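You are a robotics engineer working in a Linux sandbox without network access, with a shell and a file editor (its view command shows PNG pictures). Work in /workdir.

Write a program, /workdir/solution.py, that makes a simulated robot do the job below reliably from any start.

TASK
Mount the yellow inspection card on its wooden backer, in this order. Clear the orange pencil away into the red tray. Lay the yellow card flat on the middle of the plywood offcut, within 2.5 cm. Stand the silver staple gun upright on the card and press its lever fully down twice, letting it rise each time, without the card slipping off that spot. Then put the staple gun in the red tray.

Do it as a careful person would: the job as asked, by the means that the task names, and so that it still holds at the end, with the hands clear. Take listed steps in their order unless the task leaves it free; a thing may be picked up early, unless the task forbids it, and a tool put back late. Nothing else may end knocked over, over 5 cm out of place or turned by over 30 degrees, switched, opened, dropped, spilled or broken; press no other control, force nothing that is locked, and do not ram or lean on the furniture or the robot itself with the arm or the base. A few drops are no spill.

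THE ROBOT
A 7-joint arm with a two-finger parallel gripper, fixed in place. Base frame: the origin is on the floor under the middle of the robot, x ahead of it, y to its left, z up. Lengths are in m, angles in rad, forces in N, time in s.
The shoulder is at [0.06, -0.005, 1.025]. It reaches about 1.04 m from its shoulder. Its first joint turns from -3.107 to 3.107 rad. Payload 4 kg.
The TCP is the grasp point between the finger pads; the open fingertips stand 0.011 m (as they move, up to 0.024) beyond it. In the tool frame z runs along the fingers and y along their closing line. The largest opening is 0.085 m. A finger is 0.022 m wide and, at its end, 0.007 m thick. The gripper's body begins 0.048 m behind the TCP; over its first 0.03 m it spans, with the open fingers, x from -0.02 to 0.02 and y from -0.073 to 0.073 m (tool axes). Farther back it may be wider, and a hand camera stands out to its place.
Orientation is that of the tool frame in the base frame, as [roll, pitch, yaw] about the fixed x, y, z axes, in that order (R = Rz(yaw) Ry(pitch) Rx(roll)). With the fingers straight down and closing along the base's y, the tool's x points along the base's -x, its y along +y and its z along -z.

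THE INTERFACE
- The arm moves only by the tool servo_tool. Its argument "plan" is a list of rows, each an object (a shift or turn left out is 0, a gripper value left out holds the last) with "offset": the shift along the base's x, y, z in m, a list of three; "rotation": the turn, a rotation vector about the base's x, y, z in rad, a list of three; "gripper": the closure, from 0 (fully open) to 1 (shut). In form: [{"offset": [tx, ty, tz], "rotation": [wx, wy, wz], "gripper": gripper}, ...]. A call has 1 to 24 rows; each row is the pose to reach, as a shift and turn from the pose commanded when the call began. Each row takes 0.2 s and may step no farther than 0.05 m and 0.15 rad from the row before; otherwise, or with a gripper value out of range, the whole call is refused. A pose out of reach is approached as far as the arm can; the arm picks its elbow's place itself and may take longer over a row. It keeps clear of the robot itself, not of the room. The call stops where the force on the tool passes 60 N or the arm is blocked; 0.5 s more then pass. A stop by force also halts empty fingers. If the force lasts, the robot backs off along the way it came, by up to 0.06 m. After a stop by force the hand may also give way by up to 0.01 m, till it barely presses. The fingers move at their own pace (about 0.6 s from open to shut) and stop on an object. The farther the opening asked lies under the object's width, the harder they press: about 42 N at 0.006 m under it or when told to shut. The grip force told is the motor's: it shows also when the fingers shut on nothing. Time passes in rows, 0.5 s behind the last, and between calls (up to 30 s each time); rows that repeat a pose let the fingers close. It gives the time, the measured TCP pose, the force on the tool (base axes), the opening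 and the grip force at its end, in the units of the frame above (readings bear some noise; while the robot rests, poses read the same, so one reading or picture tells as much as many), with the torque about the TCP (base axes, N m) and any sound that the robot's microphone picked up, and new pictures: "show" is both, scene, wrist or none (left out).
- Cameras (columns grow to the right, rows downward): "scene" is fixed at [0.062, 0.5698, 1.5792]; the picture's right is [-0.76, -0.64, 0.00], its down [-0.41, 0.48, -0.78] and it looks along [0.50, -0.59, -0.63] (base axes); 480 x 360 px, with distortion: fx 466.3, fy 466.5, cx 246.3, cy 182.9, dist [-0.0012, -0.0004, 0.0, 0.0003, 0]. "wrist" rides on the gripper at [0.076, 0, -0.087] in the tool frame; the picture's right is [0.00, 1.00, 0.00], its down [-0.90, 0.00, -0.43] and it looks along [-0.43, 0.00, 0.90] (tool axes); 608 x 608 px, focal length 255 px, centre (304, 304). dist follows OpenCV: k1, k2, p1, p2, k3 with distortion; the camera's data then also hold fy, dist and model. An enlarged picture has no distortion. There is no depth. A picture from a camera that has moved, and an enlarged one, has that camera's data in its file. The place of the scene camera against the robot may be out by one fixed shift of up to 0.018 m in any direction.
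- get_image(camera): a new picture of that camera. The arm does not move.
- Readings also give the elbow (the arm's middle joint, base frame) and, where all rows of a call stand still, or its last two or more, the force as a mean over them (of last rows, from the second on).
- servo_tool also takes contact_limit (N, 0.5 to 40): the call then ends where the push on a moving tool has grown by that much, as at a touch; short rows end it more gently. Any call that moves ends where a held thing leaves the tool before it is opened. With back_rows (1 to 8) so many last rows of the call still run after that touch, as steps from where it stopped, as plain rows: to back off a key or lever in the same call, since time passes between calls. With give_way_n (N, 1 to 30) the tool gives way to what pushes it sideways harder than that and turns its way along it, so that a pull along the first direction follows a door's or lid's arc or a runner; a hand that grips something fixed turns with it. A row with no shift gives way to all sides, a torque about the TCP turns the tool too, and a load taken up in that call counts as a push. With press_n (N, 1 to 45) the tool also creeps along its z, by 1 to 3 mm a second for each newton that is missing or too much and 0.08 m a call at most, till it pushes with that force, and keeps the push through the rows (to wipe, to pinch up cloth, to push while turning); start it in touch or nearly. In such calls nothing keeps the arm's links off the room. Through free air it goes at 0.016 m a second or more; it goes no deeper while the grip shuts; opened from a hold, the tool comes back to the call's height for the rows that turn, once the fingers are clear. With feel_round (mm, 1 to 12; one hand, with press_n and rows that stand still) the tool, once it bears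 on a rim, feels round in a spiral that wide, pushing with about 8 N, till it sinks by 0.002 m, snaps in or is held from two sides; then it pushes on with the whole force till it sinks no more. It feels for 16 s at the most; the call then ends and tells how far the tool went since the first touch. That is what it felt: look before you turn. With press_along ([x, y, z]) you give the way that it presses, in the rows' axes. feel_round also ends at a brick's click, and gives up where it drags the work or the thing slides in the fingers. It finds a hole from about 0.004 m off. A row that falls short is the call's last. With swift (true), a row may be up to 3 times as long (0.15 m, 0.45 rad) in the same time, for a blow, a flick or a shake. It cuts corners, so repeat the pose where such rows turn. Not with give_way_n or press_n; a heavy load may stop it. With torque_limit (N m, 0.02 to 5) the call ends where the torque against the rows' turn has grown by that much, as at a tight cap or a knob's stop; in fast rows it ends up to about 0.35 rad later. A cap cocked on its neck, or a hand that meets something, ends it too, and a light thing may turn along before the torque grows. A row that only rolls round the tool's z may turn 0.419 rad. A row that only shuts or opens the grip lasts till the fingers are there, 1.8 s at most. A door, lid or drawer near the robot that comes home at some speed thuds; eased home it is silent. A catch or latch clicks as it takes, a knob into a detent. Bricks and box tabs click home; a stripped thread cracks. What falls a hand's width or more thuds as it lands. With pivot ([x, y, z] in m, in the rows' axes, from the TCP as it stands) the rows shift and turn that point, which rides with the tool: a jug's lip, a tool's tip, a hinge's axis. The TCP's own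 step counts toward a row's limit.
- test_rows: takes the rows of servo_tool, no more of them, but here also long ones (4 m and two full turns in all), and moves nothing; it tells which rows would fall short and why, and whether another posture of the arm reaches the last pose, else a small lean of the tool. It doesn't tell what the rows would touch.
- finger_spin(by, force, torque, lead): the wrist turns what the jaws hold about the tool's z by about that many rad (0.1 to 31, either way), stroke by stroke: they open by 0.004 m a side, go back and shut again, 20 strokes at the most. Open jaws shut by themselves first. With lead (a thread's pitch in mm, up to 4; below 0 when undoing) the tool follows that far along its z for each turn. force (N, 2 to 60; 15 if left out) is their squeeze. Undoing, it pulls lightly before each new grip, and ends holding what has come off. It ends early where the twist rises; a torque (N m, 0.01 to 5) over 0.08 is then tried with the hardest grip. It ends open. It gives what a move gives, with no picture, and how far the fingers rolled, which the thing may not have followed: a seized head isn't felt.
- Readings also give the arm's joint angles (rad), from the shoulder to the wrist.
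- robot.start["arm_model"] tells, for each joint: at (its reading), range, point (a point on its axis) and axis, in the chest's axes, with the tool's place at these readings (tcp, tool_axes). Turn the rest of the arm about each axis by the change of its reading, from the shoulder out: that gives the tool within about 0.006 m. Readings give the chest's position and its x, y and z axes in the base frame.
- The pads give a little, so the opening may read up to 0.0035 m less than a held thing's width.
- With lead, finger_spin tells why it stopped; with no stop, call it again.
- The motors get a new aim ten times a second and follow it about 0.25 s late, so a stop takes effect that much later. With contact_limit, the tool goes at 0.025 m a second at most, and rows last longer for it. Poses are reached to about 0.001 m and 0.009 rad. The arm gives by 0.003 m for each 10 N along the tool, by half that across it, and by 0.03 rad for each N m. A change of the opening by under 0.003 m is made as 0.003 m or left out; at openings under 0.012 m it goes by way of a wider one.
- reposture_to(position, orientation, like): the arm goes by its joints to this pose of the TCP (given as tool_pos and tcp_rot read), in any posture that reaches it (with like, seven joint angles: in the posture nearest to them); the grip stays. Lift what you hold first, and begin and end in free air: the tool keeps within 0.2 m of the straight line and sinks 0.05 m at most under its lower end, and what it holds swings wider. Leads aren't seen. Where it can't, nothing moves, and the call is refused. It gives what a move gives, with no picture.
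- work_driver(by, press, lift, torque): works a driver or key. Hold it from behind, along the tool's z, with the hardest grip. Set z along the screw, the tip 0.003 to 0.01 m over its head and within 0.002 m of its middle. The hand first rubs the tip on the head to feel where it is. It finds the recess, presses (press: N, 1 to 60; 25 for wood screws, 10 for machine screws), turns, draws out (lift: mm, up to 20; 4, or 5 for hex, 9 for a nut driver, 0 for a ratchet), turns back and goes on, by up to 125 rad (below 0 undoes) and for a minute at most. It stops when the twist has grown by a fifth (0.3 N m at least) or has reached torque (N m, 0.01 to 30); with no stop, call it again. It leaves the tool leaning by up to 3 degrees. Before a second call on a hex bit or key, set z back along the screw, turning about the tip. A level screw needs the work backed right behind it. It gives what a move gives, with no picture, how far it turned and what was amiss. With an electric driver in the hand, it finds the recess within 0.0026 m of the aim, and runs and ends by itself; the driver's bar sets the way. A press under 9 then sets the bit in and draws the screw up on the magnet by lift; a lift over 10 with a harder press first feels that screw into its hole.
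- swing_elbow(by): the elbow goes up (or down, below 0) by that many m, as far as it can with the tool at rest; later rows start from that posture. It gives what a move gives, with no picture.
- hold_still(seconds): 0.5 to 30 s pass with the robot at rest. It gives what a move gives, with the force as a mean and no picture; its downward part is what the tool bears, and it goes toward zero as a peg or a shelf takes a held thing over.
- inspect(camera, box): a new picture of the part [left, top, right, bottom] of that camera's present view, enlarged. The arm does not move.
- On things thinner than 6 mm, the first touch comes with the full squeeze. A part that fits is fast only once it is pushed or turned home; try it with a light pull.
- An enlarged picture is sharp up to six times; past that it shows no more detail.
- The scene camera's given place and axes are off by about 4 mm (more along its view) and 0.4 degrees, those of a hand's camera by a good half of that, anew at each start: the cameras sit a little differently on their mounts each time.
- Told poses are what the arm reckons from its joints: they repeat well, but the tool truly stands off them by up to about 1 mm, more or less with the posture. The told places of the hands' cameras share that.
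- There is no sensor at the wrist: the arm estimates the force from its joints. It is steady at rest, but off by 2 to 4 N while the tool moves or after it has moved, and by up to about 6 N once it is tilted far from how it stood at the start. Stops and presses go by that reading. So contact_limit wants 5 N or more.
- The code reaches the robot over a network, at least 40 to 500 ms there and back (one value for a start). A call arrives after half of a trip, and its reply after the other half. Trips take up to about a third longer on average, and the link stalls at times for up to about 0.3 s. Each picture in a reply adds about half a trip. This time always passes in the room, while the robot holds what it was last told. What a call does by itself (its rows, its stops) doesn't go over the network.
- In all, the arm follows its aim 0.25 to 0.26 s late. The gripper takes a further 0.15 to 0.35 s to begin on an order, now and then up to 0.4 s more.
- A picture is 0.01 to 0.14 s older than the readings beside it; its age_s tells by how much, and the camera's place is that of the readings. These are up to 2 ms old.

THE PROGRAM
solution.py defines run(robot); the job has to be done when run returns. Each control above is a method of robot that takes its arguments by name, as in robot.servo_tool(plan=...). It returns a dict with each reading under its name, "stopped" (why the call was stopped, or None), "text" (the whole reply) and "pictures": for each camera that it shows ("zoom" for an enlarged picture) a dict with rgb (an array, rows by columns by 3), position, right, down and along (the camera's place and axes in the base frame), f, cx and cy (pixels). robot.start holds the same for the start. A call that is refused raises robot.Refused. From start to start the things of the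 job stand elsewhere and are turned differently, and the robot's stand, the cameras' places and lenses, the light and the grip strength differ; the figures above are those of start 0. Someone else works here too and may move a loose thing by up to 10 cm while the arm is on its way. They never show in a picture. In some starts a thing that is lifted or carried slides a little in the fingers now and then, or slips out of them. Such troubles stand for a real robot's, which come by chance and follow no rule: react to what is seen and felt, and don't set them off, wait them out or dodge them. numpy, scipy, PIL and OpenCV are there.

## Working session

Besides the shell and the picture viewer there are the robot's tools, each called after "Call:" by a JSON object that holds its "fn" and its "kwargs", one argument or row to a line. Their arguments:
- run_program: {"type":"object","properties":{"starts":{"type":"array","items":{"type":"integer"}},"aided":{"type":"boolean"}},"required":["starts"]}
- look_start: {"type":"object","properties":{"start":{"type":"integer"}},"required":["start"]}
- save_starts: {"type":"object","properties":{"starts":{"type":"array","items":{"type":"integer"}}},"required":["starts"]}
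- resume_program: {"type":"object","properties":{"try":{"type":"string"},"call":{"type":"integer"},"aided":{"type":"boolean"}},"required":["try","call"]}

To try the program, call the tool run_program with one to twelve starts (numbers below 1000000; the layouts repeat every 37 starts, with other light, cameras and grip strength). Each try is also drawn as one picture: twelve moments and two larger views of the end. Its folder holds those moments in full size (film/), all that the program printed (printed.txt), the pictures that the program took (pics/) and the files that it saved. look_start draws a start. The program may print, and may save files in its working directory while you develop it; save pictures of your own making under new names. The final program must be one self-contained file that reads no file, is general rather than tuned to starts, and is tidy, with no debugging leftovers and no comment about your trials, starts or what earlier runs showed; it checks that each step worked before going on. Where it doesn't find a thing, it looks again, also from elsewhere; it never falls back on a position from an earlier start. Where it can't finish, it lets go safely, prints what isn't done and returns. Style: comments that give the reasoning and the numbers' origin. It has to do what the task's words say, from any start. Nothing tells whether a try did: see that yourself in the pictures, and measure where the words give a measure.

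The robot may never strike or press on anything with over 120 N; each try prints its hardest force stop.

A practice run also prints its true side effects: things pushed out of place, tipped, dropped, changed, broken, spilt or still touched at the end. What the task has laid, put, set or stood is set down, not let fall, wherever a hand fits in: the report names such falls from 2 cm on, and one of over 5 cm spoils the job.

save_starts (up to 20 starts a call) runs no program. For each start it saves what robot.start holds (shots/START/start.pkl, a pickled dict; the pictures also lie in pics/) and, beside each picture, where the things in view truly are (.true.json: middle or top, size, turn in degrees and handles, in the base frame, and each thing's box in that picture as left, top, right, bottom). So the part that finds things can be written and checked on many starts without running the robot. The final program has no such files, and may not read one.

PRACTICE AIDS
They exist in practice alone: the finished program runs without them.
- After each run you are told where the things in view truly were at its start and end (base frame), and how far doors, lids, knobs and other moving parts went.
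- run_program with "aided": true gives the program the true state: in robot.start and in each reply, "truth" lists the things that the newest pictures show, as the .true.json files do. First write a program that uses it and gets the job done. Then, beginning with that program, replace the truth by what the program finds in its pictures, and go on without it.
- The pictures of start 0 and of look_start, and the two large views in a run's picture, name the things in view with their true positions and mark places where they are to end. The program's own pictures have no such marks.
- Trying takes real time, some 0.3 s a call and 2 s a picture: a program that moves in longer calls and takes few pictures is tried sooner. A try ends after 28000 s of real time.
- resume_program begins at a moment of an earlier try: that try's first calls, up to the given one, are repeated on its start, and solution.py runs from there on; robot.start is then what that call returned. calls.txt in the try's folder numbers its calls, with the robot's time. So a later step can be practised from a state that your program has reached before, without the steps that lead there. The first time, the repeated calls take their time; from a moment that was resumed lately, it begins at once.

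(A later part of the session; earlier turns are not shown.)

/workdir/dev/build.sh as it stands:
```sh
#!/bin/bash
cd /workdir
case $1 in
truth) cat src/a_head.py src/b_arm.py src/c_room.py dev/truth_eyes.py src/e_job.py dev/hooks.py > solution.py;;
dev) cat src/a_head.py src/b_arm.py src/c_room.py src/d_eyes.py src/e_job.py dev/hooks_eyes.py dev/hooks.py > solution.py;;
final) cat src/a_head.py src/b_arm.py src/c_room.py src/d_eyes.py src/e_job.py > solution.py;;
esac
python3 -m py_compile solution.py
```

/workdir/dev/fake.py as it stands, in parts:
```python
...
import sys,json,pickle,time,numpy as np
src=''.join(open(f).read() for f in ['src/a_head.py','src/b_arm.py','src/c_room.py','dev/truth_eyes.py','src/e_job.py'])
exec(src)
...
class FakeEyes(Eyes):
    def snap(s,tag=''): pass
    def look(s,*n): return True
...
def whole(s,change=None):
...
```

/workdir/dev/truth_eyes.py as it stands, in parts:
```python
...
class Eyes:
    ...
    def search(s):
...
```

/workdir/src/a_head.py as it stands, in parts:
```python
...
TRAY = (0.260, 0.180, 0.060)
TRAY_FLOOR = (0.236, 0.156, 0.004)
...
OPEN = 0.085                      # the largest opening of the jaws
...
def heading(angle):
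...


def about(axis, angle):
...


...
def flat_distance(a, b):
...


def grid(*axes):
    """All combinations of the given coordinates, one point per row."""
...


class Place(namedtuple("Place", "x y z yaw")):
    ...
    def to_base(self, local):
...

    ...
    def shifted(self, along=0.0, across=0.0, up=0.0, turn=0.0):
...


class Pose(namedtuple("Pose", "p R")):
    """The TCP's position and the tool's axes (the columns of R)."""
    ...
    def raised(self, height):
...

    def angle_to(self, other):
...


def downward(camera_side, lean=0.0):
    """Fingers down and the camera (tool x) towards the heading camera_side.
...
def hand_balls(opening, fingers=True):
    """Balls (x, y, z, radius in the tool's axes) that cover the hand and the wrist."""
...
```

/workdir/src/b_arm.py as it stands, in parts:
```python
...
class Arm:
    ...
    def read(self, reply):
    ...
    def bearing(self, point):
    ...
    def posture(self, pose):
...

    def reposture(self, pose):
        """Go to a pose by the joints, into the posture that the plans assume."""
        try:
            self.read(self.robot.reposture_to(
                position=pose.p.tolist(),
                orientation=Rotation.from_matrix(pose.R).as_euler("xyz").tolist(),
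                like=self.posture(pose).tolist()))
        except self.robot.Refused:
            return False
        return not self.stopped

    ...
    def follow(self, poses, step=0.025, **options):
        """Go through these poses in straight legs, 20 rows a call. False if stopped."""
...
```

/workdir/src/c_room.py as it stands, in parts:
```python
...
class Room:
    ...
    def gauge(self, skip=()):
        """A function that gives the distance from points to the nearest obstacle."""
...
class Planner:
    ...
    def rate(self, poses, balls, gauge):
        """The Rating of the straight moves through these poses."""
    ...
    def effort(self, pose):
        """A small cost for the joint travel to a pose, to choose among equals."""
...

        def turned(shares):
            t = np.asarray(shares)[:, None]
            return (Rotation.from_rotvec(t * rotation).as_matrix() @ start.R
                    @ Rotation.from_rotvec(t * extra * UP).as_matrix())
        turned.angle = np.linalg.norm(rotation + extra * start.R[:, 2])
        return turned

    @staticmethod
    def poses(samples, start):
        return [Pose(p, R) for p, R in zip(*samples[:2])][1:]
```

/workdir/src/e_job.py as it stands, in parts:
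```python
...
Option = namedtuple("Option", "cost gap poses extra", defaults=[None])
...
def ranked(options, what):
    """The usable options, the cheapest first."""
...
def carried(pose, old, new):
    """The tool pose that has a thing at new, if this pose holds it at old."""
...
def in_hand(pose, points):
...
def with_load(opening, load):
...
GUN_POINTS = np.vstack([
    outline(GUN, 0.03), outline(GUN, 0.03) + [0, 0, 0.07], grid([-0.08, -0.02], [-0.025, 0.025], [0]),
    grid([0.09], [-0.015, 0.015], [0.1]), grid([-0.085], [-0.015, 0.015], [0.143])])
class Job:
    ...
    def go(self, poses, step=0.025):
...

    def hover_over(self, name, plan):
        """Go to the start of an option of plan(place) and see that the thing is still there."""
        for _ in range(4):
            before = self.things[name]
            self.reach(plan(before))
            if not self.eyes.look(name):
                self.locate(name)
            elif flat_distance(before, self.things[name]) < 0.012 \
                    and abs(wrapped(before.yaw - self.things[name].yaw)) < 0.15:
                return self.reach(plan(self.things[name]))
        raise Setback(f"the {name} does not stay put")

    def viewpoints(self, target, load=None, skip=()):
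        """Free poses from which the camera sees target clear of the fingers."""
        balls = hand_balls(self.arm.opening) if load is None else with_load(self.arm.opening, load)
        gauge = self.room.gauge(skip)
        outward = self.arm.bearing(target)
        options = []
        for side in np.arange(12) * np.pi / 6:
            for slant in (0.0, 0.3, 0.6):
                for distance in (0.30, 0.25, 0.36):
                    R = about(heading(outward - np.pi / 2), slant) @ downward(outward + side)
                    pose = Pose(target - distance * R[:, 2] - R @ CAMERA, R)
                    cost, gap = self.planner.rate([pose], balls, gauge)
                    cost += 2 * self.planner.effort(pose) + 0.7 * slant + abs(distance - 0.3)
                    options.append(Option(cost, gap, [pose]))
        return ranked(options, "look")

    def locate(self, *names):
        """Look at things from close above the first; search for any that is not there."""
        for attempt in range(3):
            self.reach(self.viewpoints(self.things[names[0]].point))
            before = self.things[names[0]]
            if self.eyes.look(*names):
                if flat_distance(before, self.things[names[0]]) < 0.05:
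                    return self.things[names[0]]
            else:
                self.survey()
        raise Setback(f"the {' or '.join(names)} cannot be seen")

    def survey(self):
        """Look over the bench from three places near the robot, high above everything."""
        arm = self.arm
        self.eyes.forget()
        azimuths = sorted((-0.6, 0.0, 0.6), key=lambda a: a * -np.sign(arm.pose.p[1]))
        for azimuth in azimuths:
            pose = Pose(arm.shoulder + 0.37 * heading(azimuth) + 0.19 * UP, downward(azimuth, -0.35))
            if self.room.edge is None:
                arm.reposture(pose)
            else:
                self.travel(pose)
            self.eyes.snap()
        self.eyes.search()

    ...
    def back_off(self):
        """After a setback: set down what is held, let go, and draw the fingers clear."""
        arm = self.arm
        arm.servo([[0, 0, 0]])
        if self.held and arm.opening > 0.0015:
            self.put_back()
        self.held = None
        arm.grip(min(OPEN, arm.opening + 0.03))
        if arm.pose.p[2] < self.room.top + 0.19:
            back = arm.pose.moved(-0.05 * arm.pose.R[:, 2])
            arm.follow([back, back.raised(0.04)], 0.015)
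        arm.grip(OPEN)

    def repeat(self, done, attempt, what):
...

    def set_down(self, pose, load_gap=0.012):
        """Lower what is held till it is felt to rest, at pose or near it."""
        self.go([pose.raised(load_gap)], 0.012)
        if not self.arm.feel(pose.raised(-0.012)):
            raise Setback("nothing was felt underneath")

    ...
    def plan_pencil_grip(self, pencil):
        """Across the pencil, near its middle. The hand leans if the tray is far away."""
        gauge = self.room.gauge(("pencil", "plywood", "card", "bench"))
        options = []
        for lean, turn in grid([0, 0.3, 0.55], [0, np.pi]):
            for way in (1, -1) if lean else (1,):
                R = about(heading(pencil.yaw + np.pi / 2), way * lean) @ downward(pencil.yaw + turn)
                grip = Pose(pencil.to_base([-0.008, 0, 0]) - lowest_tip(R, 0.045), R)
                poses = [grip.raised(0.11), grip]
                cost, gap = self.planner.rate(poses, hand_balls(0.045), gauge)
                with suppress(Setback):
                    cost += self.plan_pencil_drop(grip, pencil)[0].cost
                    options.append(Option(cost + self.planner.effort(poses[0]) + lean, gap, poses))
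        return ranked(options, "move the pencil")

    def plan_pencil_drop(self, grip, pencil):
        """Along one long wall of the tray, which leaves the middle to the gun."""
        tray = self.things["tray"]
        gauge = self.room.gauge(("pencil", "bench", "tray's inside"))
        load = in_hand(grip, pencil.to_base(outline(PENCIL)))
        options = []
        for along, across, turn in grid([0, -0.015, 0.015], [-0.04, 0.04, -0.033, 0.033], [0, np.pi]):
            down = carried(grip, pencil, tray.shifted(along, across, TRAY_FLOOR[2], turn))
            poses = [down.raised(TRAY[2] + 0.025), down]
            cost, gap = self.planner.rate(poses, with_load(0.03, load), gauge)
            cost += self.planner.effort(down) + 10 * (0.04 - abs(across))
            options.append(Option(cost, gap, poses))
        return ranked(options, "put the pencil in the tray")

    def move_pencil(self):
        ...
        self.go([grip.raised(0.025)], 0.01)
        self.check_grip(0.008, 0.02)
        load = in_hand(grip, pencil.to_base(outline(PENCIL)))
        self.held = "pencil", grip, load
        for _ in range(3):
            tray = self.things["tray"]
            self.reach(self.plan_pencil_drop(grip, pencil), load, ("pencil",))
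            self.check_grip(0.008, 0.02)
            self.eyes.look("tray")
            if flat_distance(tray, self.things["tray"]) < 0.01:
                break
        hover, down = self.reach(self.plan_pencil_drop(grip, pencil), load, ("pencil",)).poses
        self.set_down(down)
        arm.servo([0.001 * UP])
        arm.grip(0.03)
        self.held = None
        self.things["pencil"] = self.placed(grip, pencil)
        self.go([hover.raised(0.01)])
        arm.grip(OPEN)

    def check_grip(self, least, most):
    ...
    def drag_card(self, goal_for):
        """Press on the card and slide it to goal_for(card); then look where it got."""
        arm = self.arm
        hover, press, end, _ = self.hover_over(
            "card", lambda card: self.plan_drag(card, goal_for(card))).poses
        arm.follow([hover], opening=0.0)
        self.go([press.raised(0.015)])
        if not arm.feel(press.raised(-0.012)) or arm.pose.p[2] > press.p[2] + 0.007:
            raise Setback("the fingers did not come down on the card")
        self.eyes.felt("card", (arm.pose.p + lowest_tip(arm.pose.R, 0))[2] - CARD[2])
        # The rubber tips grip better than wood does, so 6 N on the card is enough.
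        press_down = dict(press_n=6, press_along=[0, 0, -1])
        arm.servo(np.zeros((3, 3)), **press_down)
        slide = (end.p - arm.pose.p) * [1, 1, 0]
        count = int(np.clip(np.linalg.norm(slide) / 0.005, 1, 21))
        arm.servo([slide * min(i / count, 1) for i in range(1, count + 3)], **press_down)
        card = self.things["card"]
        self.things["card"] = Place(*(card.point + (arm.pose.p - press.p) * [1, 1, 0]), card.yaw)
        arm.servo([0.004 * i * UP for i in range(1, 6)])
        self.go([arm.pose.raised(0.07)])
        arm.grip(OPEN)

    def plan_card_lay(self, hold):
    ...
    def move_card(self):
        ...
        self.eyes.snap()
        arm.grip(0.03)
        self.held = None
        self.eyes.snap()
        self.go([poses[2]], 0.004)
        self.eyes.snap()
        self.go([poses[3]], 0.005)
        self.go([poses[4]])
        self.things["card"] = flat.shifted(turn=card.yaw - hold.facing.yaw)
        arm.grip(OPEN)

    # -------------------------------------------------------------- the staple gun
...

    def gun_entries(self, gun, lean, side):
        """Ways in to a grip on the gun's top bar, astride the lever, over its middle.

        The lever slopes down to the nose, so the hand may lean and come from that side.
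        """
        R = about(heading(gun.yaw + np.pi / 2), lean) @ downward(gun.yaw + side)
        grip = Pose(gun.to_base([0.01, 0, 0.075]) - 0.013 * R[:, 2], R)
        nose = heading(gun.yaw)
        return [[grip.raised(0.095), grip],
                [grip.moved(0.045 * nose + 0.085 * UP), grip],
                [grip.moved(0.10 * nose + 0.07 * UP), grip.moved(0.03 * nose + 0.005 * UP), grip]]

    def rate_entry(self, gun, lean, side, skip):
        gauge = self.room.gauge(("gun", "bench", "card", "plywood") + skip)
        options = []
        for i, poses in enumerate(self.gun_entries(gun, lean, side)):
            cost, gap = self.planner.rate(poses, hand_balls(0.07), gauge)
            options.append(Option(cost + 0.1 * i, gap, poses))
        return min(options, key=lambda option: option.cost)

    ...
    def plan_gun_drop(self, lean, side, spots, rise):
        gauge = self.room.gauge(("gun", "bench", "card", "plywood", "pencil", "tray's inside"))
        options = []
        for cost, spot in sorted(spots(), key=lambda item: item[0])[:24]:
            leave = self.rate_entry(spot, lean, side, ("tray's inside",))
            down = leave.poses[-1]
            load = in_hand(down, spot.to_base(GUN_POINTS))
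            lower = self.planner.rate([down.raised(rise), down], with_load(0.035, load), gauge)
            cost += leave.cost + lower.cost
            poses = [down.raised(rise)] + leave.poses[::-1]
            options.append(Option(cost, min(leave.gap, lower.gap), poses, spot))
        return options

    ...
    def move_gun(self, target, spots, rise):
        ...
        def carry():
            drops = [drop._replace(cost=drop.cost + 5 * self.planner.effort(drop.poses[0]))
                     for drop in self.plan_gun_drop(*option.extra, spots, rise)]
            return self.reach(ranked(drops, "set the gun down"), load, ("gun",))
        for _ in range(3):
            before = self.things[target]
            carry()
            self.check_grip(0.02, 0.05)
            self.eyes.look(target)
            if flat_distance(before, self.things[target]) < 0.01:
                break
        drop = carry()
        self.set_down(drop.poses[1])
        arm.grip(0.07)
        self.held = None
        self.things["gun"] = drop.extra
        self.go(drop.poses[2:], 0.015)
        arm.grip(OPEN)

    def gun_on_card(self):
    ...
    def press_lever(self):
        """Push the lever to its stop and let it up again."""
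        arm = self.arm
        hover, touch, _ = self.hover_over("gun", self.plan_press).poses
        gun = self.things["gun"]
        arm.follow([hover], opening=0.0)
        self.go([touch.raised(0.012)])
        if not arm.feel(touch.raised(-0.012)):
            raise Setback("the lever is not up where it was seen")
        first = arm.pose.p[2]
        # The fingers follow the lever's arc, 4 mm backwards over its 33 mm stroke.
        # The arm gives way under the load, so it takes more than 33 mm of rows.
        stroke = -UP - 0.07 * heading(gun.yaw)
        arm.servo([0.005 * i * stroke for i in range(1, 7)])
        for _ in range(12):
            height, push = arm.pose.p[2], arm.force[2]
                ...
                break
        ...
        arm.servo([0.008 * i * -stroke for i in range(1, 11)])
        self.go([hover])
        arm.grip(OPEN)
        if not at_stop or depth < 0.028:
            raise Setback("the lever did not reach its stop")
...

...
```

```bash
cd /workdir && python3 - <<'EOF'
def rep(a,b):
    global s
    assert s.count(a)==1,(s.count(a),a)
    s=s.replace(a,b)
def between_(a,b,new):
    global s
    i=s.index(a); j=s.index(b,i); s=s[:i]+new+s[j:]
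s=open('src/b_arm.py').read()
rep("    def reposture(self",'''    def reaching(self, pose):
        """The pose with its wrist leant back towards the robot as far as the reach requires."""
        axis = heading(self.bearing(pose.p) - np.pi / 2)
        stretch = abs(self.upper_arm + self.forearm * np.exp(1j * (self.low[3] + 0.1)))
        for lean in np.arange(0, 0.6, 0.02):
            R = about(axis, lean) @ pose.R
            if np.linalg.norm(pose.p - self.hand * R[:, 2] - self.shoulder) < stretch:
                break
        return Pose(pose.p, R)

    def reposture(self''')
open('src/b_arm.py','w').write(s)
s=open('src/e_job.py').read()
rep("    def set_down(self",'''    def plan_set_down(self, level, load, rise):
        """Poses above and at a spot, and the tilt that the load must bear for the arm to get there."""
        down = self.arm.reaching(level)
        down = down.raised((load @ level.R[2]).min() - (load @ down.R[2]).min())
        return [self.arm.reaching(down.raised(rise)), down], level.angle_to(down)

    def set_down(self''')
rep("                poses = [grip.raised(0.11), grip]\n","                poses = [self.arm.reaching(grip.raised(0.11)), grip]\n")
between_("        for along, across, turn in grid([0, -0.015, 0.015], [-0.04","        return ranked(options, \"put the pencil",'''        for along, across, turn in grid([0, -0.015, 0.015], [-0.038, 0.038, -0.03, 0.03], [0, np.pi]):
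            spot = tray.shifted(along, across, TRAY_FLOOR[2], turn)
            poses, tilt = self.plan_set_down(carried(grip, pencil, spot), load, TRAY[2] + 0.025)
            cost, gap = self.planner.rate(poses, with_load(0.022, load), gauge)
            nearer = flat_distance(tray, self.arm.shoulder) - flat_distance(spot, self.arm.shoulder)
            cost += self.planner.effort(poses[1]) + 10 * (0.04 - abs(across)) + 4 * tilt + 12 * nearer
            options.append(Option(cost, gap, poses))
''')
rep("        arm.grip(0.03)\n        self.held = None\n        self.things[\"pencil\"]","        arm.grip(0.022)\n        self.held = None\n        self.things[\"pencil\"]")
rep("        for i, poses in enumerate(self.gun_entries(gun, lean, side)):\n","        for i, poses in enumerate(self.gun_entries(gun, lean, side)):\n            poses = [self.arm.reaching(pose) for pose in poses]\n")
rep('''        R = about(heading(gun.yaw + np.pi / 2), lean) @ downward(gun.yaw + side)
        grip = Pose(gun.to_base([0.01, 0, 0.075]) - 0.013 * R[:, 2], R)
        nose = heading(gun.yaw)
''','''        grip, nose = self.gun_grip(gun, lean, side), heading(gun.yaw)
''')
rep("    def gun_entries(",'''    @staticmethod
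    def gun_grip(gun, lean, side):
        R = about(heading(gun.yaw + np.pi / 2), lean) @ downward(gun.yaw + side)
        return Pose(gun.to_base([0.01, 0, 0.075]) - 0.013 * R[:, 2], R)

    def gun_entries(''')
rep("            options.append(Option(cost + 0.1 * i, gap, poses))\n","""            tilt = poses[-1].angle_to(self.gun_grip(gun, lean, side))
            options.append(Option(cost + 0.1 * i + 10 * tilt, gap if tilt < 0.15 else -1, poses))
""")
between_("            down = leave.poses[-1]\n","        return options",'''            level = self.gun_grip(spot, lean, side)
            load = in_hand(level, spot.to_base(GUN_POINTS))
            poses, _ = self.plan_set_down(level, load, rise)
            lower = self.planner.rate(poses, with_load(0.035, load), gauge)
            options.append(Option(cost + leave.cost + lower.cost, min(leave.gap, lower.gap),
                                  poses + leave.poses[-2::-1], spot))
''')
open('src/e_job.py','w').write(s)
EOF
cat > /tmp/t.py <<'EOF'
exec(open('dev/fake.py').read())
for s in eval(sys.argv[1]): whole(s)
EOF
export OMP_NUM_THREADS=1 OPENBLAS_NUM_THREADS=1; (python3 /tmp/t.py [1,36,5,14] > /tmp/o0 2>&1 & python3 /tmp/t.py [21,23,29,13] > /tmp/o1 2>&1; wait); cat /tmp/o0 /tmp/o1 | cut -c1-250; dev/build.sh truth
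```

```text
putting the staple gun in the tray: no room to move the staple gun; looking again
putting the staple gun in the tray: no room to move the staple gun; looking again
putting the staple gun in the tray: no room to move the staple gun; looking again
1 GIVEUP putting the staple gun in the tray 15s []
36 ok 17s ['locate<pencil_cleared route [-0.007]']
5 ok 18s ['move_pencil<repeat gap 0.006']
14 ok 15s []
21 ok 16s ['move_card<repeat route [-1.     0.054]']
23 ok 12s ['carry<move_gun gap 0.004', 'hover_over<move_gun gap 0.004', 'locate<gun_put_away route [0.002]']
29 ok 15s ['locate<pencil_cleared route [-0.002]']
13 ok 16s ['move_pencil<repeat gap 0.006']
```

```bash
cd /workdir && cat > /tmp/t.py <<'EOF'
exec(open('dev/fake.py').read())
np.set_printoptions(precision=3,suppress=True,linewidth=170)
whole(1); job=JOB; print(job.things['pencil'],job.arm.shoulder,job.arm.hand)
gun=job.things['gun']; print(gun)
for lean,side in grid([0,0.25],[0,np.pi]):
    t=job.rate_entry(gun,lean,side,()); print('take',lean,side,t.cost,t.gap)
    for d in job.plan_gun_drop(lean,side,job.spots_in_tray,0.075)[:24:3]:
        print('   ',np.array(d.extra),round(d.cost,2),round(d.gap,3),job.arm.posture(d.poses[0]),job.arm.posture(d.poses[1])[[3,5,6]], round(d.poses[1].angle_to(job.gun_grip(d.extra,lean,side)),2))
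EOF
python3 /tmp/t.py | tail -40
```

```text
putting the staple gun in the tray: no room to move the staple gun; looking again
1 GIVEUP putting the staple gun in the tray 14s []
Place(x=np.float64(0.765596416189937), y=np.float64(-0.0592180254675055), z=np.float64(0.885), yaw=np.float64(4.81710873550435)) [0.06  0.    1.025] 0.30950001615508843
Place(x=np.float64(0.46431069061779784), y=np.float64(0.08674291868148643), z=np.float64(0.901), yaw=np.float64(5.899212871740834))
take 0.0 0.0 0.0 0.13582447449708637
    [ 0.817 -0.069  0.884  4.817] 7.54 -1 [-0.104  0.911  0.     0.476 -0.     1.355 -1.362] [ 0.38   1.431 -1.362] 0.28
    [ 0.827 -0.068  0.884  4.817] 12.87 -1 [-0.101  0.93   0.     0.441 -0.     1.35  -1.365] [ 0.422  1.364 -1.365] 0.32
    [ 0.816 -0.057  0.884  1.676] 7.86 -1 [-0.062  0.941  0.     0.411 -0.     1.43   1.738] [0.393 1.44  1.738] 0.26
    [ 0.818 -0.081  0.884  4.817] 8.1 -1 [-0.119  0.925  0.     0.444 -0.     1.373 -1.347] [ 0.429  1.383 -1.347] 0.3
    [ 0.826 -0.056  0.884  1.676] 13.67 -1 [-0.06   0.927  0.     0.456 -0.     1.359  1.736] [0.435 1.373 1.736] 0.3
    [ 0.838 -0.079  0.884  4.817] 21.68 -1 [-0.114  0.932  0.     0.453  0.     1.297 -1.353] [ 0.429  1.315 -1.353] 0.36
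    [ 0.807 -0.07   0.884  1.676] 5.33 -1 [-0.08   0.933  0.     0.42  -0.     1.448  1.756] [0.407 1.455 1.756] 0.24
    [ 0.806 -0.058  0.884  1.676] 5.18 -1 [-0.065  0.921  0.     0.447  0.     1.434  1.74 ] [0.435 1.44  1.74 ] 0.24
take 0.0 3.141592653589793 0.0 0.13582447449708637
    [ 0.817 -0.069  0.884  4.817] 7.54 -1 [-0.104  0.911  0.     0.476 -0.     1.355  1.779] [0.38  1.431 1.779] 0.28
    [ 0.827 -0.068  0.884  4.817] 12.87 -1 [-0.101  0.93   0.     0.441 -0.     1.35   1.777] [0.422 1.364 1.777] 0.32
    [ 0.816 -0.057  0.884  1.676] 7.86 -1 [-0.062  0.941  0.     0.411 -0.     1.43  -1.404] [ 0.393  1.44  -1.404] 0.26
    [ 0.818 -0.081  0.884  4.817] 8.1 -1 [-0.119  0.925  0.     0.444 -0.     1.373  1.795] [0.429 1.383 1.795] 0.3
    [ 0.826 -0.056  0.884  1.676] 13.67 -1 [-0.06   0.927  0.     0.456 -0.     1.359 -1.406] [ 0.435  1.373 -1.406] 0.3
    [ 0.838 -0.079  0.884  4.817] 21.68 -1 [-0.114  0.932  0.     0.453  0.     1.297  1.789] [0.429 1.315 1.789] 0.36
    [ 0.807 -0.07   0.884  1.676] 5.33 -1 [-0.08   0.933  0.     0.42  -0.     1.448 -1.386] [ 0.407  1.455 -1.386] 0.24
    [ 0.806 -0.058  0.884  1.676] 5.18 -1 [-0.065  0.921  0.     0.447  0.     1.434 -1.401] [ 0.435  1.44  -1.401] 0.24
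take 0.25 0.0 0.0 0.13753542193633034
    [ 0.817 -0.069  0.884  4.817] 8.81 -1 [-0.224  0.939  0.     0.443 -0.293  1.39  -1.187] [ 0.43   1.398 -1.192] 0.36
    [ 0.827 -0.068  0.884  4.817] 14.49 -1 [-0.22   0.959  0.     0.408 -0.296  1.384 -1.189] [ 0.389  1.397 -1.195] 0.38
    [ 0.816 -0.057  0.884  1.676] 7.14 -1 [0.059 0.935 0.    0.462 0.293 1.4   1.575] [0.446 1.409 1.581] 0.24
    [ 0.818 -0.081  0.884  4.817] 9.87 -1 [-0.239  0.928  0.     0.472 -0.296  1.358 -1.161] [ 0.378  1.429 -1.187] 0.36
    [ 0.826 -0.056  0.884  1.676] 12.24 -1 [0.06  0.957 0.    0.423 0.295 1.398 1.573] [0.4   1.411 1.58 ] 0.26
    [ 0.838 -0.079  0.884  4.817] 23.89 -1 [-0.232  0.968  0.     0.403 -0.301  1.345 -1.166] [ 0.378  1.363 -1.174] 0.42
    [ 0.807 -0.07   0.884  1.676] 4.58 -1 [0.04  0.95  0.    0.418 0.285 1.462 1.612] [0.404 1.468 1.617] 0.2
    [ 0.806 -0.058  0.884  1.676] 4.45 -1 [0.056 0.945 0.    0.428 0.286 1.461 1.595] [0.415 1.466 1.599] 0.2
take 0.25 3.141592653589793 0.0 0.1375354219363303
    [ 0.817 -0.069  0.884  4.817] 8.82 -1 [-0.224  0.939  0.     0.443 -0.293  1.39   1.955] [0.43  1.398 1.949] 0.36
    [ 0.827 -0.068  0.884  4.817] 14.49 -1 [-0.22   0.959  0.     0.408 -0.296  1.384  1.953] [0.389 1.397 1.946] 0.38
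    [ 0.816 -0.057  0.884  1.676] 7.14 -1 [ 0.059  0.935  0.     0.462  0.293  1.4   -1.567] [ 0.446  1.409 -1.561] 0.24
    [ 0.818 -0.081  0.884  4.817] 9.87 -1 [-0.239  0.928  0.     0.472 -0.296  1.358  1.98 ] [0.378 1.429 1.955] 0.36
    [ 0.826 -0.056  0.884  1.676] 12.24 -1 [ 0.06   0.957  0.     0.423  0.295  1.398 -1.569] [ 0.4    1.411 -1.561] 0.26
    [ 0.838 -0.079  0.884  4.817] 23.89 -1 [-0.232  0.968  0.     0.403 -0.301  1.345  1.976] [0.378 1.363 1.968] 0.42
    [ 0.807 -0.07   0.884  1.676] 4.58 -1 [ 0.04   0.95   0.     0.418  0.285  1.462 -1.53 ] [ 0.404  1.468 -1.525] 0.2
    [ 0.806 -0.058  0.884  1.676] 4.45 -1 [ 0.056  0.945  0.     0.428  0.286  1.461 -1.547] [ 0.415  1.466 -1.542] 0.2
```

```bash
cd /workdir && python3 - <<'EOF'
def rep(a,b):
    global s
    assert s.count(a)==1,(s.count(a),a)
    s=s.replace(a,b)
s=open('src/e_job.py').read()
rep('''"""Poses above and at a spot, and the tilt that the load must bear for the arm to get there."""
        down = self.arm.reaching(level)
        down = down.raised((load @ level.R[2]).min() - (load @ down.R[2]).min())
        return [self.arm.reaching(down.raised(rise)), down], level.angle_to(down)''','''"""Poses above and at a spot. A load that must tilt to get there touches sooner."""
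        down = self.arm.reaching(level)
        sooner = (load @ level.R[2]).min() - (load @ down.R[2]).min()
        return [self.arm.reaching(down.raised(sooner + rise)), down.raised(sooner)], sooner''')
rep("poses, tilt = self.plan_set_down(carried","poses, sooner = self.plan_set_down(carried")
rep("+ 4 * tilt + 12 * nearer","+ 50 * sooner + 12 * nearer")
rep("gap if tilt < 0.15 else -1","gap if tilt < 0.21 else -1")
rep("        self.go([hover.raised(0.01)])\n        arm.grip(OPEN)\n","        self.go([hover])\n")
rep("        self.go([arm.pose.raised(0.07)])\n        arm.grip(OPEN)\n","        self.go([above])\n")
rep("hover, press, end, _ = self.hover_over(","hover, press, end, above = self.hover_over(")
rep("hold.facing.yaw)\n        arm.grip(OPEN)\n","hold.facing.yaw)\n")
rep("        self.go(drop.poses[2:], 0.015)\n        arm.grip(OPEN)\n","        self.go(drop.poses[2:], 0.015)\n")
rep("        self.go([hover])\n        arm.grip(OPEN)\n        if not at_stop","        self.go([hover])\n        if not at_stop")
rep("            arm.follow([back, back.raised(0.04)], 0.015)\n        arm.grip(OPEN)\n","            arm.follow([back, back.raised(0.04)], 0.015)\n")
rep("            if not self.eyes.look(name):","            if not self.look(name):")
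rep("            if self.eyes.look(*names):","            if self.look(*names):")
rep("    def hover_over(",'''    def look(self, *names):
        """Whether these things are seen near their known places. Open jaws hide the least."""
        if not self.held and self.arm.opening < OPEN - 0.003:
            self.arm.grip(OPEN)
        return self.eyes.look(*names)

    def hover_over(''')
rep('self.eyes.look("tray")','self.look("tray")')
rep('self.eyes.look(target)','self.look(target)')
rep("        balls = hand_balls(self.arm.opening) if load is None else with_load(self.arm.opening, load)\n        gauge = self.room.gauge(skip)\n","        balls, gauge = hand_balls(OPEN), self.room.gauge()\n")
rep("def viewpoints(self, target, load=None, skip=()):","def viewpoints(self, target):")
rep("            self.eyes.snap()\n        self.eyes.search()","            if arm.opening < OPEN - 0.003:\n                arm.grip(OPEN)\n            self.eyes.snap()\n        self.eyes.search()")
open('src/e_job.py','w').write(s)
EOF
cat > /tmp/t.py <<'EOF'
exec(open('dev/fake.py').read())
for s in eval(sys.argv[1]): whole(s)
EOF
export OMP_NUM_THREADS=1 OPENBLAS_NUM_THREADS=1; (python3 /tmp/t.py [1,36,14] > /tmp/o0 2>&1 & python3 /tmp/t.py [21,23,29] > /tmp/o1 2>&1; wait); cat /tmp/o0 /tmp/o1 | cut -c1-250; dev/build.sh truth
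```

```text
1 ok 13s ['move_pencil<repeat gap 0.006']
36 ok 14s []
14 ok 14s []
21 ok 12s ['move_card<repeat route [-1.     0.054]']
23 ok 10s ['carry<move_gun gap 0.004', 'hover_over<move_gun gap 0.004', 'locate<gun_put_away route [0.007]']
29 ok 11s []
```

Call:
{"fn": "run_program", "kwargs": {
  "starts": [1,9,36],
  "aided": true
}}

```text
start 1: the program ran to its end; ended at 275 s after 144 calls; force stops 0; side effects: none; picture: runs/009_start1/film.png
truly, at the start (base frame, m): carpenter pencil middle [0.469, 0.08, 0.902], turned 180.0 degrees; punch list tray top [0.797, -0.071, 0.884], turned 96.0 degrees; inspection placard middle [0.336, -0.408, 0.881], turned -90.0 degrees; plywood offcut middle [0.481, 0.08, 0.889], turned 158.0 degrees; staple gun middle [0.363, -0.104, 0.93], turned -33.0 degrees; staple gun lever middle [0.355, -0.099, 1.003], turned to -0.0 degrees (shut 0.0, open 17.0); impact driver direction switch middle [0.549, -0.244, 1.126], turned to 0.0 degrees (shut 0.0, open 50.0); cordless drill direction switch middle [0.467, -0.36, 1.126], turned to -0.0 degrees (shut 0.0, open 50.0); impact driver middle [0.57, -0.248, 1.028], turned -10.0 degrees; cordless drill middle [0.488, -0.352, 1.028], turned 20.0 degrees; cordless drill chuck middle [0.571, -0.322, 1.088], turned to 0.0 degrees (shut 0.0, open 360.0); cordless drill trigger middle [0.531, -0.337, 1.029], slid to -0.0 (shut 0.0, open 0.008); impact driver chuck middle [0.634, -0.259, 1.088], turned to -0.0 degrees (shut 0.0, open 360.0); impact driver trigger middle [0.616, -0.256, 1.029], slid to -0.0 (shut 0.0, open 0.008); battery pack middle [0.583, -0.25, 0.909], turned -10.0 degrees; battery pack middle [0.499, -0.348, 0.909], turned 20.0 degrees
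truly, at the end (base frame, m): carpenter pencil middle [0.829, -0.055, 0.888], turned -83.0 degrees; inspection placard middle [0.488, 0.086, 0.899], turned -23.0 degrees; plywood offcut middle [0.483, 0.08, 0.889], turned 158.0 degrees; staple gun middle [0.784, -0.075, 0.934], turned 96.0 degrees; staple gun lever middle [0.785, -0.085, 1.007], turned to -0.0 degrees (shut 0.0, open 17.0); impact driver chuck middle [0.634, -0.259, 1.088], turned to -0.0 degrees (shut 0.0, open 360.0); impact driver trigger middle [0.616, -0.256, 1.029], slid to -0.0 (shut 0.0, open 0.008); impact driver middle [0.57, -0.248, 1.028], turned -10.0 degrees; impact driver direction switch middle [0.549, -0.244, 1.126], turned to 0.0 degrees (shut 0.0, open 50.0); battery pack release button middle [0.642, -0.261, 0.921], turned to -0.0 degrees (shut 0.0, open 14.0); cordless drill chuck middle [0.571, -0.322, 1.088], turned to 0.0 degrees (shut 0.0, open 360.0); battery pack middle [0.583, -0.25, 0.909], turned -10.0 degrees; punch list tray middle [0.795, -0.072, 0.91], turned 96.0 degrees; battery pack release button middle [0.556, -0.328, 0.921], turned to -0.0 degrees (shut 0.0, open 14.0); cordless drill middle [0.488, -0.352, 1.028], turned 20.0 degrees; cordless drill direction switch middle [0.467, -0.36, 1.126], turned to -0.0 degrees (shut 0.0, open 50.0)
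truly, parts that move: staple gun lever turns from 0 (shut) to 17 (open) degrees: -0 at the start, -0 to 17 on the way, -0 at the end; impact driver direction switch turns from 0 (shut) to 50 (open) degrees: 0 at the start, 0 to 0 on the way, 0 at the end; cordless drill direction switch turns from 0 (shut) to 50 (open) degrees: -0 at the start, -0 to -0 on the way, -0 at the end; cordless drill chuck turns from 0 (shut) to 360 (open) degrees: 0 at the start, 0 to 0 on the way, 0 at the end; cordless drill trigger slides from 0 (shut) to 8 (open) mm: -0 at the start, -0 to -0 on the way, -0 at the end; impact driver chuck turns from 0 (shut) to 360 (open) degrees: -0 at the start, -0 to -0 on the way, -0 at the end; impact driver trigger slides from 0 (shut) to 8 (open) mm: -0 at the start, -0 to -0 on the way, -0 at the end; battery pack release button turns from 0 (shut) to 14 (open) degrees: -0 at the start, -0 to -0 on the way, -0 at the end

    route [0.4355 0.1061 1.1007] cost 0.1439 gap 0.0538 n 4 cpu 0.0
    snap 23 hover_over/look/look ('gun',) w 0.0853 {'gun': ([0.468, 0.093, 0.951], -22.0, 0)}
    t 196.1 [0.4363 0.106  1.0601] F [ 1.4 -0.3  1.1] w 0.0 stopped in row 10: the force on the tool changed by as much as was ask []
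    t 198.9 [0.433  0.1075 1.036 ] F [-5.1 -0.1 21.5] w 0.0  ['heard: click']
    press 0.0241 [-5.1 -0.1 21.5] 1
    press 0.0264 [-5.6  0.2 23.5] 0
    press 0.0288 [-5.7  0.4 26.3] 0
    press 0.0317 [-6.  -0.4 27.1] 0
    t 203.0 [0.4332 0.1077 1.0263] F [-5.6 -0.9 30.4] w 0.0  ['heard: thud']
    press 0.0338 [-5.6 -0.9 30.4] 1
    press 0.0339 [-7.  -1.2 36.8] 0
    route [0.3954 0.1154 1.114 ] cost 0.1434 gap 0.0318 n 4 cpu 0.0
    snap 24 locate/look/look ('gun',) w 0.0849 {'gun': ([0.469, 0.093, 0.951], -22.0, 0)}
    route [0.4365 0.1061 1.1007] cost 0.1438 gap 0.0535 n 4 cpu 0.0
    snap 25 hover_over/look/look ('gun',) w 0.0849 {'gun': ([0.469, 0.093, 0.951], -22.0, 0)}
    t 218.9 [0.4366 0.1061 1.0603] F [-1.4 -0.5 -0.4] w 0.0 stopped in row 10: the force on the tool changed by as much as was ask []
    t 221.7 [0.4336 0.1077 1.0361] F [-5.2 -1.4 20.7] w 0.0  ['heard: click']
    press 0.0242 [-5.2 -1.4 20.7] 1
    press 0.0264 [-6.2 -1.7 24.6] 0
    press 0.0288 [-4.4 -0.4 27.3] 0
    press 0.0318 [-5.2 -1.  28.5] 0
    t 225.8 [0.4337 0.108  1.0262] F [-5.8 -1.3 30.9] w 0.0  ['heard: thud']
    press 0.0341 [-5.8 -1.3 30.9] 1
    press 0.0343 [-7.6 -1.7 38.3] 0
    route [0.3964 0.1155 1.114 ] cost 0.1433 gap 0.0311 n 4 cpu 0.0
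    snap 26 locate/look/look ('gun',) w 0.0849 {'gun': ([0.47, 0.094, 0.951], -22.0, 0)}
    route [ 0.6735 -0.0219  1.064 ] cost 0.4129 gap 0.0521 n 16 cpu 0.0
    snap 27 locate/look/look ('tray', 'pencil') w 0.0849 {'tray': ([0.795, -0.072, 0.91], 96.0, 0), 'pencil': ([0.829, -0.055, 0.888], -83.0, 0)}
    route [0.4823 0.089  1.0836] cost 0.3227 gap 0.0473 n 12 cpu 0.0
    snap 28 hover_over/look/look ('gun',) w 0.0849 {'gun': ([0.47, 0.094, 0.951], -22.0, 0)}
    route [ 0.7737 -0.0609  1.0491] cost 0.8718 gap 0.0179 n 27 cpu 0.2
    snap 29 move_gun/look/look ('tray',) w 0.0344 {'tray': ([0.795, -0.072, 0.91], 96.0, 0)}
    t 266.8 [ 0.7741 -0.0614  0.9735] F [ 0.5 -0.4 -5.9] w 0.0344 stopped in row 11: the force on the tool changed by as much as was ask []
    route [ 0.6696 -0.1293  1.0763] cost 0.225 gap 0.027 n 8 cpu 0.0
    snap 30 locate/look/look ('gun',) w 0.0853 {'gun': ([0.784, -0.075, 0.934], 96.0, 0)}
Done.

start 9: the program ran to its end; ended at 278 s after 161 calls; force stops 0; side effects: none; picture: runs/009_start9/film.png
truly, at the start (base frame, m): carpenter pencil middle [0.42, 0.019, 0.902], turned -90.0 degrees; punch list tray top [0.59, 0.3, 0.884], turned 0.0 degrees; inspection placard middle [0.891, -0.112, 0.881], turned 0.0 degrees; plywood offcut middle [0.42, 0.031, 0.889], turned -112.0 degrees; staple gun middle [0.599, 0.117, 0.93], turned -44.0 degrees; staple gun lever middle [0.592, 0.124, 1.003], turned to -0.0 degrees (shut 0.0, open 17.0); impact driver direction switch middle [0.744, 0.099, 1.126], turned to 0.0 degrees (shut 0.0, open 50.0); impact driver chuck middle [0.759, 0.184, 1.088], turned to -0.0 degrees (shut 0.0, open 360.0); impact driver middle [0.748, 0.12, 1.028], turned 80.0 degrees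; punch list tray middle [0.59, 0.3, 0.91], turned 0.0 degrees; impact driver trigger middle [0.756, 0.166, 1.029], slid to -0.0 (shut 0.0, open 0.008)
truly, at the end (base frame, m): carpenter pencil middle [0.605, 0.331, 0.888], turned 0.0 degrees; punch list tray top [0.59, 0.3, 0.884], turned 0.0 degrees; inspection placard middle [0.421, 0.032, 0.899], turned 69.0 degrees; plywood offcut middle [0.422, 0.031, 0.889], turned -113.0 degrees; staple gun middle [0.59, 0.28, 0.934], turned 0.0 degrees; staple gun lever middle [0.58, 0.28, 1.007], turned to -0.0 degrees (shut 0.0, open 17.0); punch list tray middle [0.59, 0.3, 0.91], turned 0.0 degrees; impact driver chuck middle [0.759, 0.184, 1.088], turned to -0.0 degrees (shut 0.0, open 360.0); impact driver middle [0.748, 0.12, 1.028], turned 80.0 degrees; impact driver direction switch middle [0.744, 0.099, 1.126], turned to 0.0 degrees (shut 0.0, open 50.0); battery pack middle [0.75, 0.133, 0.909], turned 80.0 degrees; cordless drill chuck middle [0.822, 0.121, 1.088], turned to 0.0 degrees (shut 0.0, open 360.0); pipe wrench middle [0.495, 0.669, 1.095], turned -32.0 degrees; cordless drill middle [0.852, 0.038, 1.028], turned 110.0 degrees; cordless drill direction switch middle [0.86, 0.017, 1.126], turned to -0.0 degrees (shut 0.0, open 50.0); battery pack middle [0.848, 0.049, 0.909], turned 110.0 degrees
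truly, parts that move: staple gun lever turns from 0 (shut) to 17 (open) degrees: -0 at the start, -0 to 17 on the way, -0 at the end; impact driver direction switch turns from 0 (shut) to 50 (open) degrees: 0 at the start, 0 to 0 on the way, 0 at the end; impact driver chuck turns from 0 (shut) to 360 (open) degrees: -0 at the start, -0 to -0 on the way, -0 at the end; impact driver trigger slides from 0 (shut) to 8 (open) mm: -0 at the start, -0 to -0 on the way, -0 at the end; cordless drill chuck turns from 0 (shut) to 360 (open) degrees: 0 at the start, 0 to 0 on the way, 0 at the end; cordless drill direction switch turns from 0 (shut) to 50 (open) degrees: -0 at the start, -0 to -0 on the way, -0 at the end; battery pack release button turns from 0 (shut) to 14 (open) degrees: -0 at the start, -0 to -0 on the way, -0 at the end; end cabinet top drawer slides from 0 (shut) to 400 (open) mm: 0 at the start, 0 to 0 on the way, 0 at the end
48, 0.951], -112.0, 0)}
    route [0.4401 0.0805 1.1007] cost 0.2112 gap 0.0491 n 24 cpu 0.0
    snap 26 hover_over/look/look ('gun',) w 0.0851 {'gun': ([0.427, 0.048, 0.951], -112.0, 0)}
    t 204.2 [0.4395 0.0805 1.0602] F [ 0.5 -0.6  1.4] w 0.0 stopped in row 9: the force on the tool changed by as much as was aske []
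    t 206.9 [0.4409 0.0838 1.0369] F [-2.4 -0.6 19.8] w 0.0  ['heard: click']
    press 0.0233 [-2.4 -0.6 19.8] 1
    press 0.0256 [-2.9  0.3 23.3] 0
    press 0.0282 [-3.5  0.6 25.9] 0
    press 0.0317 [-4.2  0.5 27.5] 0
    t 210.7 [0.4418 0.0842 1.0264] F [-6.9  0.  32.1] w 0.0  ['heard: thud']
    press 0.0338 [-6.9  0.  32.1] 1
    press 0.0339 [-7.7 -1.5 38.8] 0
    route [0.4561 0.1182 1.114 ] cost 0.1426 gap 0.0314 n 4 cpu 0.0
    snap 27 locate/look/look ('gun',) w 0.0851 {'gun': ([0.428, 0.049, 0.951], -112.0, 0)}
    route [0.4411 0.0815 1.1007] cost 0.1414 gap 0.0536 n 4 cpu 0.0
    snap 28 hover_over/look/look ('gun',) w 0.0851 {'gun': ([0.428, 0.049, 0.951], -112.0, 0)}
    t 225.0 [0.4404 0.0808 1.0604] F [-0.5  0.   1.4] w 0.0 stopped in row 9: the force on the tool changed by as much as was aske []
    t 227.7 [0.4421 0.0837 1.0367] F [-4.2  1.7 20.9] w 0.0  ['heard: click']
    press 0.0237 [-4.2  1.7 20.9] 1
    press 0.0258 [-5.6  0.3 23.8] 0
    press 0.0286 [-4.4 -0.1 26. ] 0
    t 230.6 [0.4426 0.0845 1.028 ] F [-5.   0.  28.2] w 0.0  ['heard: thud']
    press 0.0324 [-5.   0.  28.2] 1
    press 0.0339 [-7.6 -0.9 32.2] 0
    press 0.034 [-8.2 -2.3 39.2] 0
    route [0.457  0.1193 1.114 ] cost 0.1427 gap 0.0311 n 4 cpu 0.0
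    snap 29 locate/look/look ('gun',) w 0.0847 {'gun': ([0.429, 0.049, 0.951], -112.0, 0)}
    route [0.514  0.3006 1.093 ] cost 0.2917 gap 0.0511 n 16 cpu 0.0
    snap 30 locate/look/look ('tray', 'pencil') w 0.0847 {'tray': ([0.59, 0.3, 0.91], 0.0, 0), 'pencil': ([0.605, 0.331, 0.888], 0.0, 0)}
    route [0.4253 0.0397 1.084 ] cost 0.3759 gap 0.0346 n 16 cpu 0.0
    snap 31 hover_over/look/look ('gun',) w 0.0847 {'gun': ([0.429, 0.049, 0.951], -112.0, 0)}
    route [0.6   0.28  1.047] cost 0.8841 gap 0.0182 n 23 cpu 0.2
    snap 32 move_gun/look/look ('tray',) w 0.0363 {'tray': ([0.59, 0.3, 0.91], 0.0, 0)}
    t 270.1 [0.6008 0.2797 0.973 ] F [-0.4  0.1 -6.2] w 0.0363 stopped in row 10: the force on the tool changed by as much as was ask []
    route [0.5141 0.2828 1.097 ] cost 0.1913 gap 0.0382 n 8 cpu 0.0
    snap 33 locate/look/look ('gun',) w 0.0851 {'gun': ([0.59, 0.28, 0.934], 0.0, 0)}
Done.

start 36: the program ran to its end; ended at 305 s after 163 calls; force stops 0; side effects: none; picture: runs/009_start36/film.png
truly, at the start (base frame, m): carpenter pencil middle [0.42, -0.081, 0.902], turned -90.0 degrees; punch list tray top [0.791, 0.217, 0.884], turned 175.0 degrees; inspection placard middle [0.635, -0.194, 0.881], turned 0.0 degrees; plywood offcut middle [0.42, -0.069, 0.889], turned -112.0 degrees; staple gun middle [0.617, -0.039, 0.93], turned -120.0 degrees; staple gun lever middle [0.622, -0.03, 1.003], turned to -0.0 degrees (shut 0.0, open 17.0); impact driver direction switch middle [0.744, -0.001, 1.126], turned to 0.0 degrees (shut 0.0, open 50.0); impact driver middle [0.748, 0.02, 1.028], turned 80.0 degrees; impact driver chuck middle [0.759, 0.084, 1.088], turned to -0.0 degrees (shut 0.0, open 360.0)
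truly, at the end (base frame, m): carpenter pencil middle [0.81, 0.245, 0.888], turned -5.0 degrees; punch list tray top [0.791, 0.217, 0.884], turned 175.0 degrees; inspection placard middle [0.421, -0.069, 0.899], turned 47.0 degrees; plywood offcut middle [0.421, -0.069, 0.889], turned -112.0 degrees; staple gun middle [0.777, 0.199, 0.934], turned 175.0 degrees; staple gun lever middle [0.787, 0.198, 1.007], turned to -0.0 degrees (shut 0.0, open 17.0); impact driver chuck middle [0.759, 0.084, 1.088], turned to -0.0 degrees (shut 0.0, open 360.0); impact driver trigger middle [0.756, 0.066, 1.029], slid to -0.0 (shut 0.0, open 0.008); impact driver middle [0.748, 0.02, 1.028], turned 80.0 degrees; battery pack release button middle [0.76, 0.092, 0.921], turned to -0.0 degrees (shut 0.0, open 14.0); impact driver direction switch middle [0.744, -0.001, 1.126], turned to 0.0 degrees (shut 0.0, open 50.0); cordless drill chuck middle [0.822, 0.021, 1.088], turned to 0.0 degrees (shut 0.0, open 360.0); battery pack middle [0.75, 0.033, 0.909], turned 80.0 degrees; punch list tray middle [0.791, 0.217, 0.91], turned 175.0 degrees; battery pack release button middle [0.828, 0.006, 0.921], turned to -0.0 degrees (shut 0.0, open 14.0); cordless drill middle [0.852, -0.062, 1.028], turned 110.0 degrees
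truly, parts that move: staple gun lever turns from 0 (shut) to 17 (open) degrees: -0 at the start, -0 to 17 on the way, -0 at the end; impact driver direction switch turns from 0 (shut) to 50 (open) degrees: 0 at the start, 0 to 0 on the way, 0 at the end; impact driver chuck turns from 0 (shut) to 360 (open) degrees: -0 at the start, -0 to -0 on the way, -0 at the end; impact driver trigger slides from 0 (shut) to 8 (open) mm: -0 at the start, -0 to -0 on the way, -0 at the end; cordless drill chuck turns from 0 (shut) to 360 (open) degrees: 0 at the start, 0 to 0 on the way, 0 at the end; cordless drill direction switch turns from 0 (shut) to 50 (open) degrees: -0 at the start, -0 to -0 on the way, -0 at the end; battery pack release button turns from 0 (shut) to 14 (open) degrees: -0 at the start, -0 to -0 on the way, -0 at the end; battery pack release button turns from 0 (shut) to 14 (open) degrees: -0 at the start, -0 to -0 on the way, -0 at the end
0.427, -0.053, 0.951], -112.0, 0)}
    t 208.0 [ 0.4406 -0.0205  1.0604] F [-1.1  1.3  1.6] w 0.0 stopped in row 10: the force on the tool changed by as much as was ask []
    t 210.8 [ 0.4419 -0.0175  1.0368] F [-2.7  1.4 20.8] w 0.0  ['heard: click']
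    press 0.0236 [-2.7  1.4 20.8] 1
    press 0.0263 [-1.5  1.4 24.4] 0
    press 0.029 [-2.   1.6 28.4] 0
    press 0.0318 [-2.1  1.8 30.1] 0
    t 214.8 [ 0.4423 -0.0171  1.0264] F [-4.6  0.9 31.9] w 0.0  ['heard: thud']
    press 0.034 [-4.6  0.9 31.9] 1
    press 0.0341 [-6.5  1.3 39.7] 0
    route [0.4378 0.0222 1.114 ] cost 0.1442 gap 0.0312 n 4 cpu 0.0
    snap 27 locate/look/look ('gun',) w 0.0848 {'gun': ([0.428, -0.053, 0.951], -112.0, 0)}
    route [ 0.4411 -0.0205  1.1007] cost 0.1441 gap 0.0534 n 4 cpu 0.0
    snap 28 hover_over/look/look ('gun',) w 0.0848 {'gun': ([0.428, -0.053, 0.951], -112.0, 0)}
    t 229.5 [ 0.4414 -0.0207  1.0603] F [-0.5  0.8  1.8] w 0.0 stopped in row 10: the force on the tool changed by as much as was ask []
    t 232.3 [ 0.4428 -0.0177  1.0368] F [-2.9  3.  20.9] w 0.0  ['heard: click']
    press 0.0235 [-2.9  3.  20.9] 1
    press 0.0261 [-3.9  3.3 24.5] 0
    press 0.029 [-1.4  1.7 27. ] 0
    press 0.0319 [-2.9  1.  27.9] 0
    t 236.2 [ 0.4435 -0.0174  1.0263] F [-4.   1.1 31.6] w 0.0  ['heard: thud']
    press 0.034 [-4.   1.1 31.6] 1
    press 0.0341 [-5.5  1.4 39. ] 0
    route [0.4388 0.0222 1.114 ] cost 0.1447 gap 0.0317 n 4 cpu 0.0
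    snap 29 locate/look/look ('gun',) w 0.0852 {'gun': ([0.429, -0.053, 0.951], -112.0, 0)}
    route [0.6596 0.2176 1.064 ] cost 0.3989 gap 0.0376 n 16 cpu 0.0
    snap 30 locate/look/look ('tray', 'pencil') w 0.0852 {'tray': ([0.791, 0.217, 0.91], 175.0, 0), 'pencil': ([0.81, 0.245, 0.888], -5.0, 0)}
    route [ 0.4227 -0.0686  1.0821] cost 0.4789 gap 0.0344 n 24 cpu 0.2
    snap 31 hover_over/look/look ('gun',) w 0.0852 {'gun': ([0.429, -0.053, 0.951], -112.0, 0)}
    route [0.7606 0.1996 1.0451] cost 1.2983 gap 0.0129 n 57 cpu 1.2
    snap 32 move_gun/look/look ('tray',) w 0.0391 {'tray': ([0.791, 0.217, 0.91], 175.0, 0)}
    reposture True [ 0.05  0.8  -0.79  1.    0.96  1.14  2.26] -> [ 0.36  0.68 -0.04  1.02  0.33  0.95  2.55]
    t 291.0 [0.7604 0.1999 0.9718] F [-0.4 -0.3 -2.1] w 0.0391 stopped in row 10: the force on the tool changed by as much as was ask []
    route [0.6466 0.162  1.065 ] cost 0.1879 gap 0.0238 n 24 cpu 0.2
    snap 33 locate/look/look ('gun',) w 0.0852 {'gun': ([0.777, 0.199, 0.934], 175.0, 0)}
Done.
```

```bash
cd /workdir && for s in 1 9 36; do echo == $s; grep -E "move_card  |felt|reposture|again" runs/009_start$s/printed.txt | cut -c1-170 | tail -n +4; grep -A3 "move_card  " runs/009_start$s/printed.txt | grep "'card'" | tail -1| cut -c1-170; done
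```

```text
== 1
    felt pencil -0.0005
    reposture True [-0.56  0.54  0.66  1.38 -0.33  1.34  0.27] -> [-0.94  0.5   0.02  1.36 -0.01  1.29 -0.  ]
    felt card -0.0004
    snap 14 repeat/move_card  w 0.0028 {'card': ([0.48, 0.075, 0.939], -22.0, 52)}
    snap 15 repeat/move_card  w 0.0301 {'card': ([0.478, 0.072, 0.934], -22.0, 44)}
    snap 16 repeat/move_card  w 0.0301 {'card': ([0.484, 0.087, 0.899], -23.0, 0)}
    reposture True [-0.52  0.13 -0.63  1.54  0.07  1.49  0.55] -> [ 0.01  0.09 -0.01  1.56 -0.    1.49  0.63]
    snap 17 locate/look/look ('card',) w 0.0853 {'card': ([0.484, 0.087, 0.899], -23.0, 0)}
== 9
    felt pencil -0.0005
    felt card -0.0002
    reposture True [-0.79  1.62 -1.04  0.59 -0.67  0.96  0.4 ] -> [-0.58  1.48  0.01  0.6  -1.74  1.3   0.52]
    snap 14 repeat/move_card  w 0.003 {'card': ([0.437, 0.023, 0.924], 68.0, 28)}
    snap 15 repeat/move_card  w 0.03 {'card': ([0.441, 0.022, 0.917], 68.0, 21)}
    snap 16 repeat/move_card  w 0.03 {'card': ([0.438, 0.023, 0.908], 69.0, 9)}
    felt card -0.0004
    snap 17 locate/look/look ('card',) w 0.0851 {'card': ([0.437, 0.023, 0.899], 69.0, 0)}
== 36
    felt pencil -0.0004
    felt card -0.0003
    reposture True [-1.27  1.43 -0.77  1.1  -0.79  1.27  0.64] -> [-0.97  1.28 -0.03  1.12 -1.42  1.67  0.83]
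    snap 14 repeat/move_card  w 0.0029 {'card': ([0.436, -0.073, 0.924], 46.0, 28)}
    snap 15 repeat/move_card  w 0.03 {'card': ([0.439, -0.076, 0.917], 45.0, 21)}
    snap 16 repeat/move_card  w 0.03 {'card': ([0.432, -0.07, 0.906], 46.0, 8)}
    felt card -0.0004
    reposture True [ 0.05  0.8  -0.79  1.    0.96  1.14  2.26] -> [ 0.36  0.68 -0.04  1.02  0.33  0.95  2.55]
    snap 17 locate/look/look ('card',) w 0.0852 {'card': ([0.428, -0.066, 0.899], 47.0, 0)}
```

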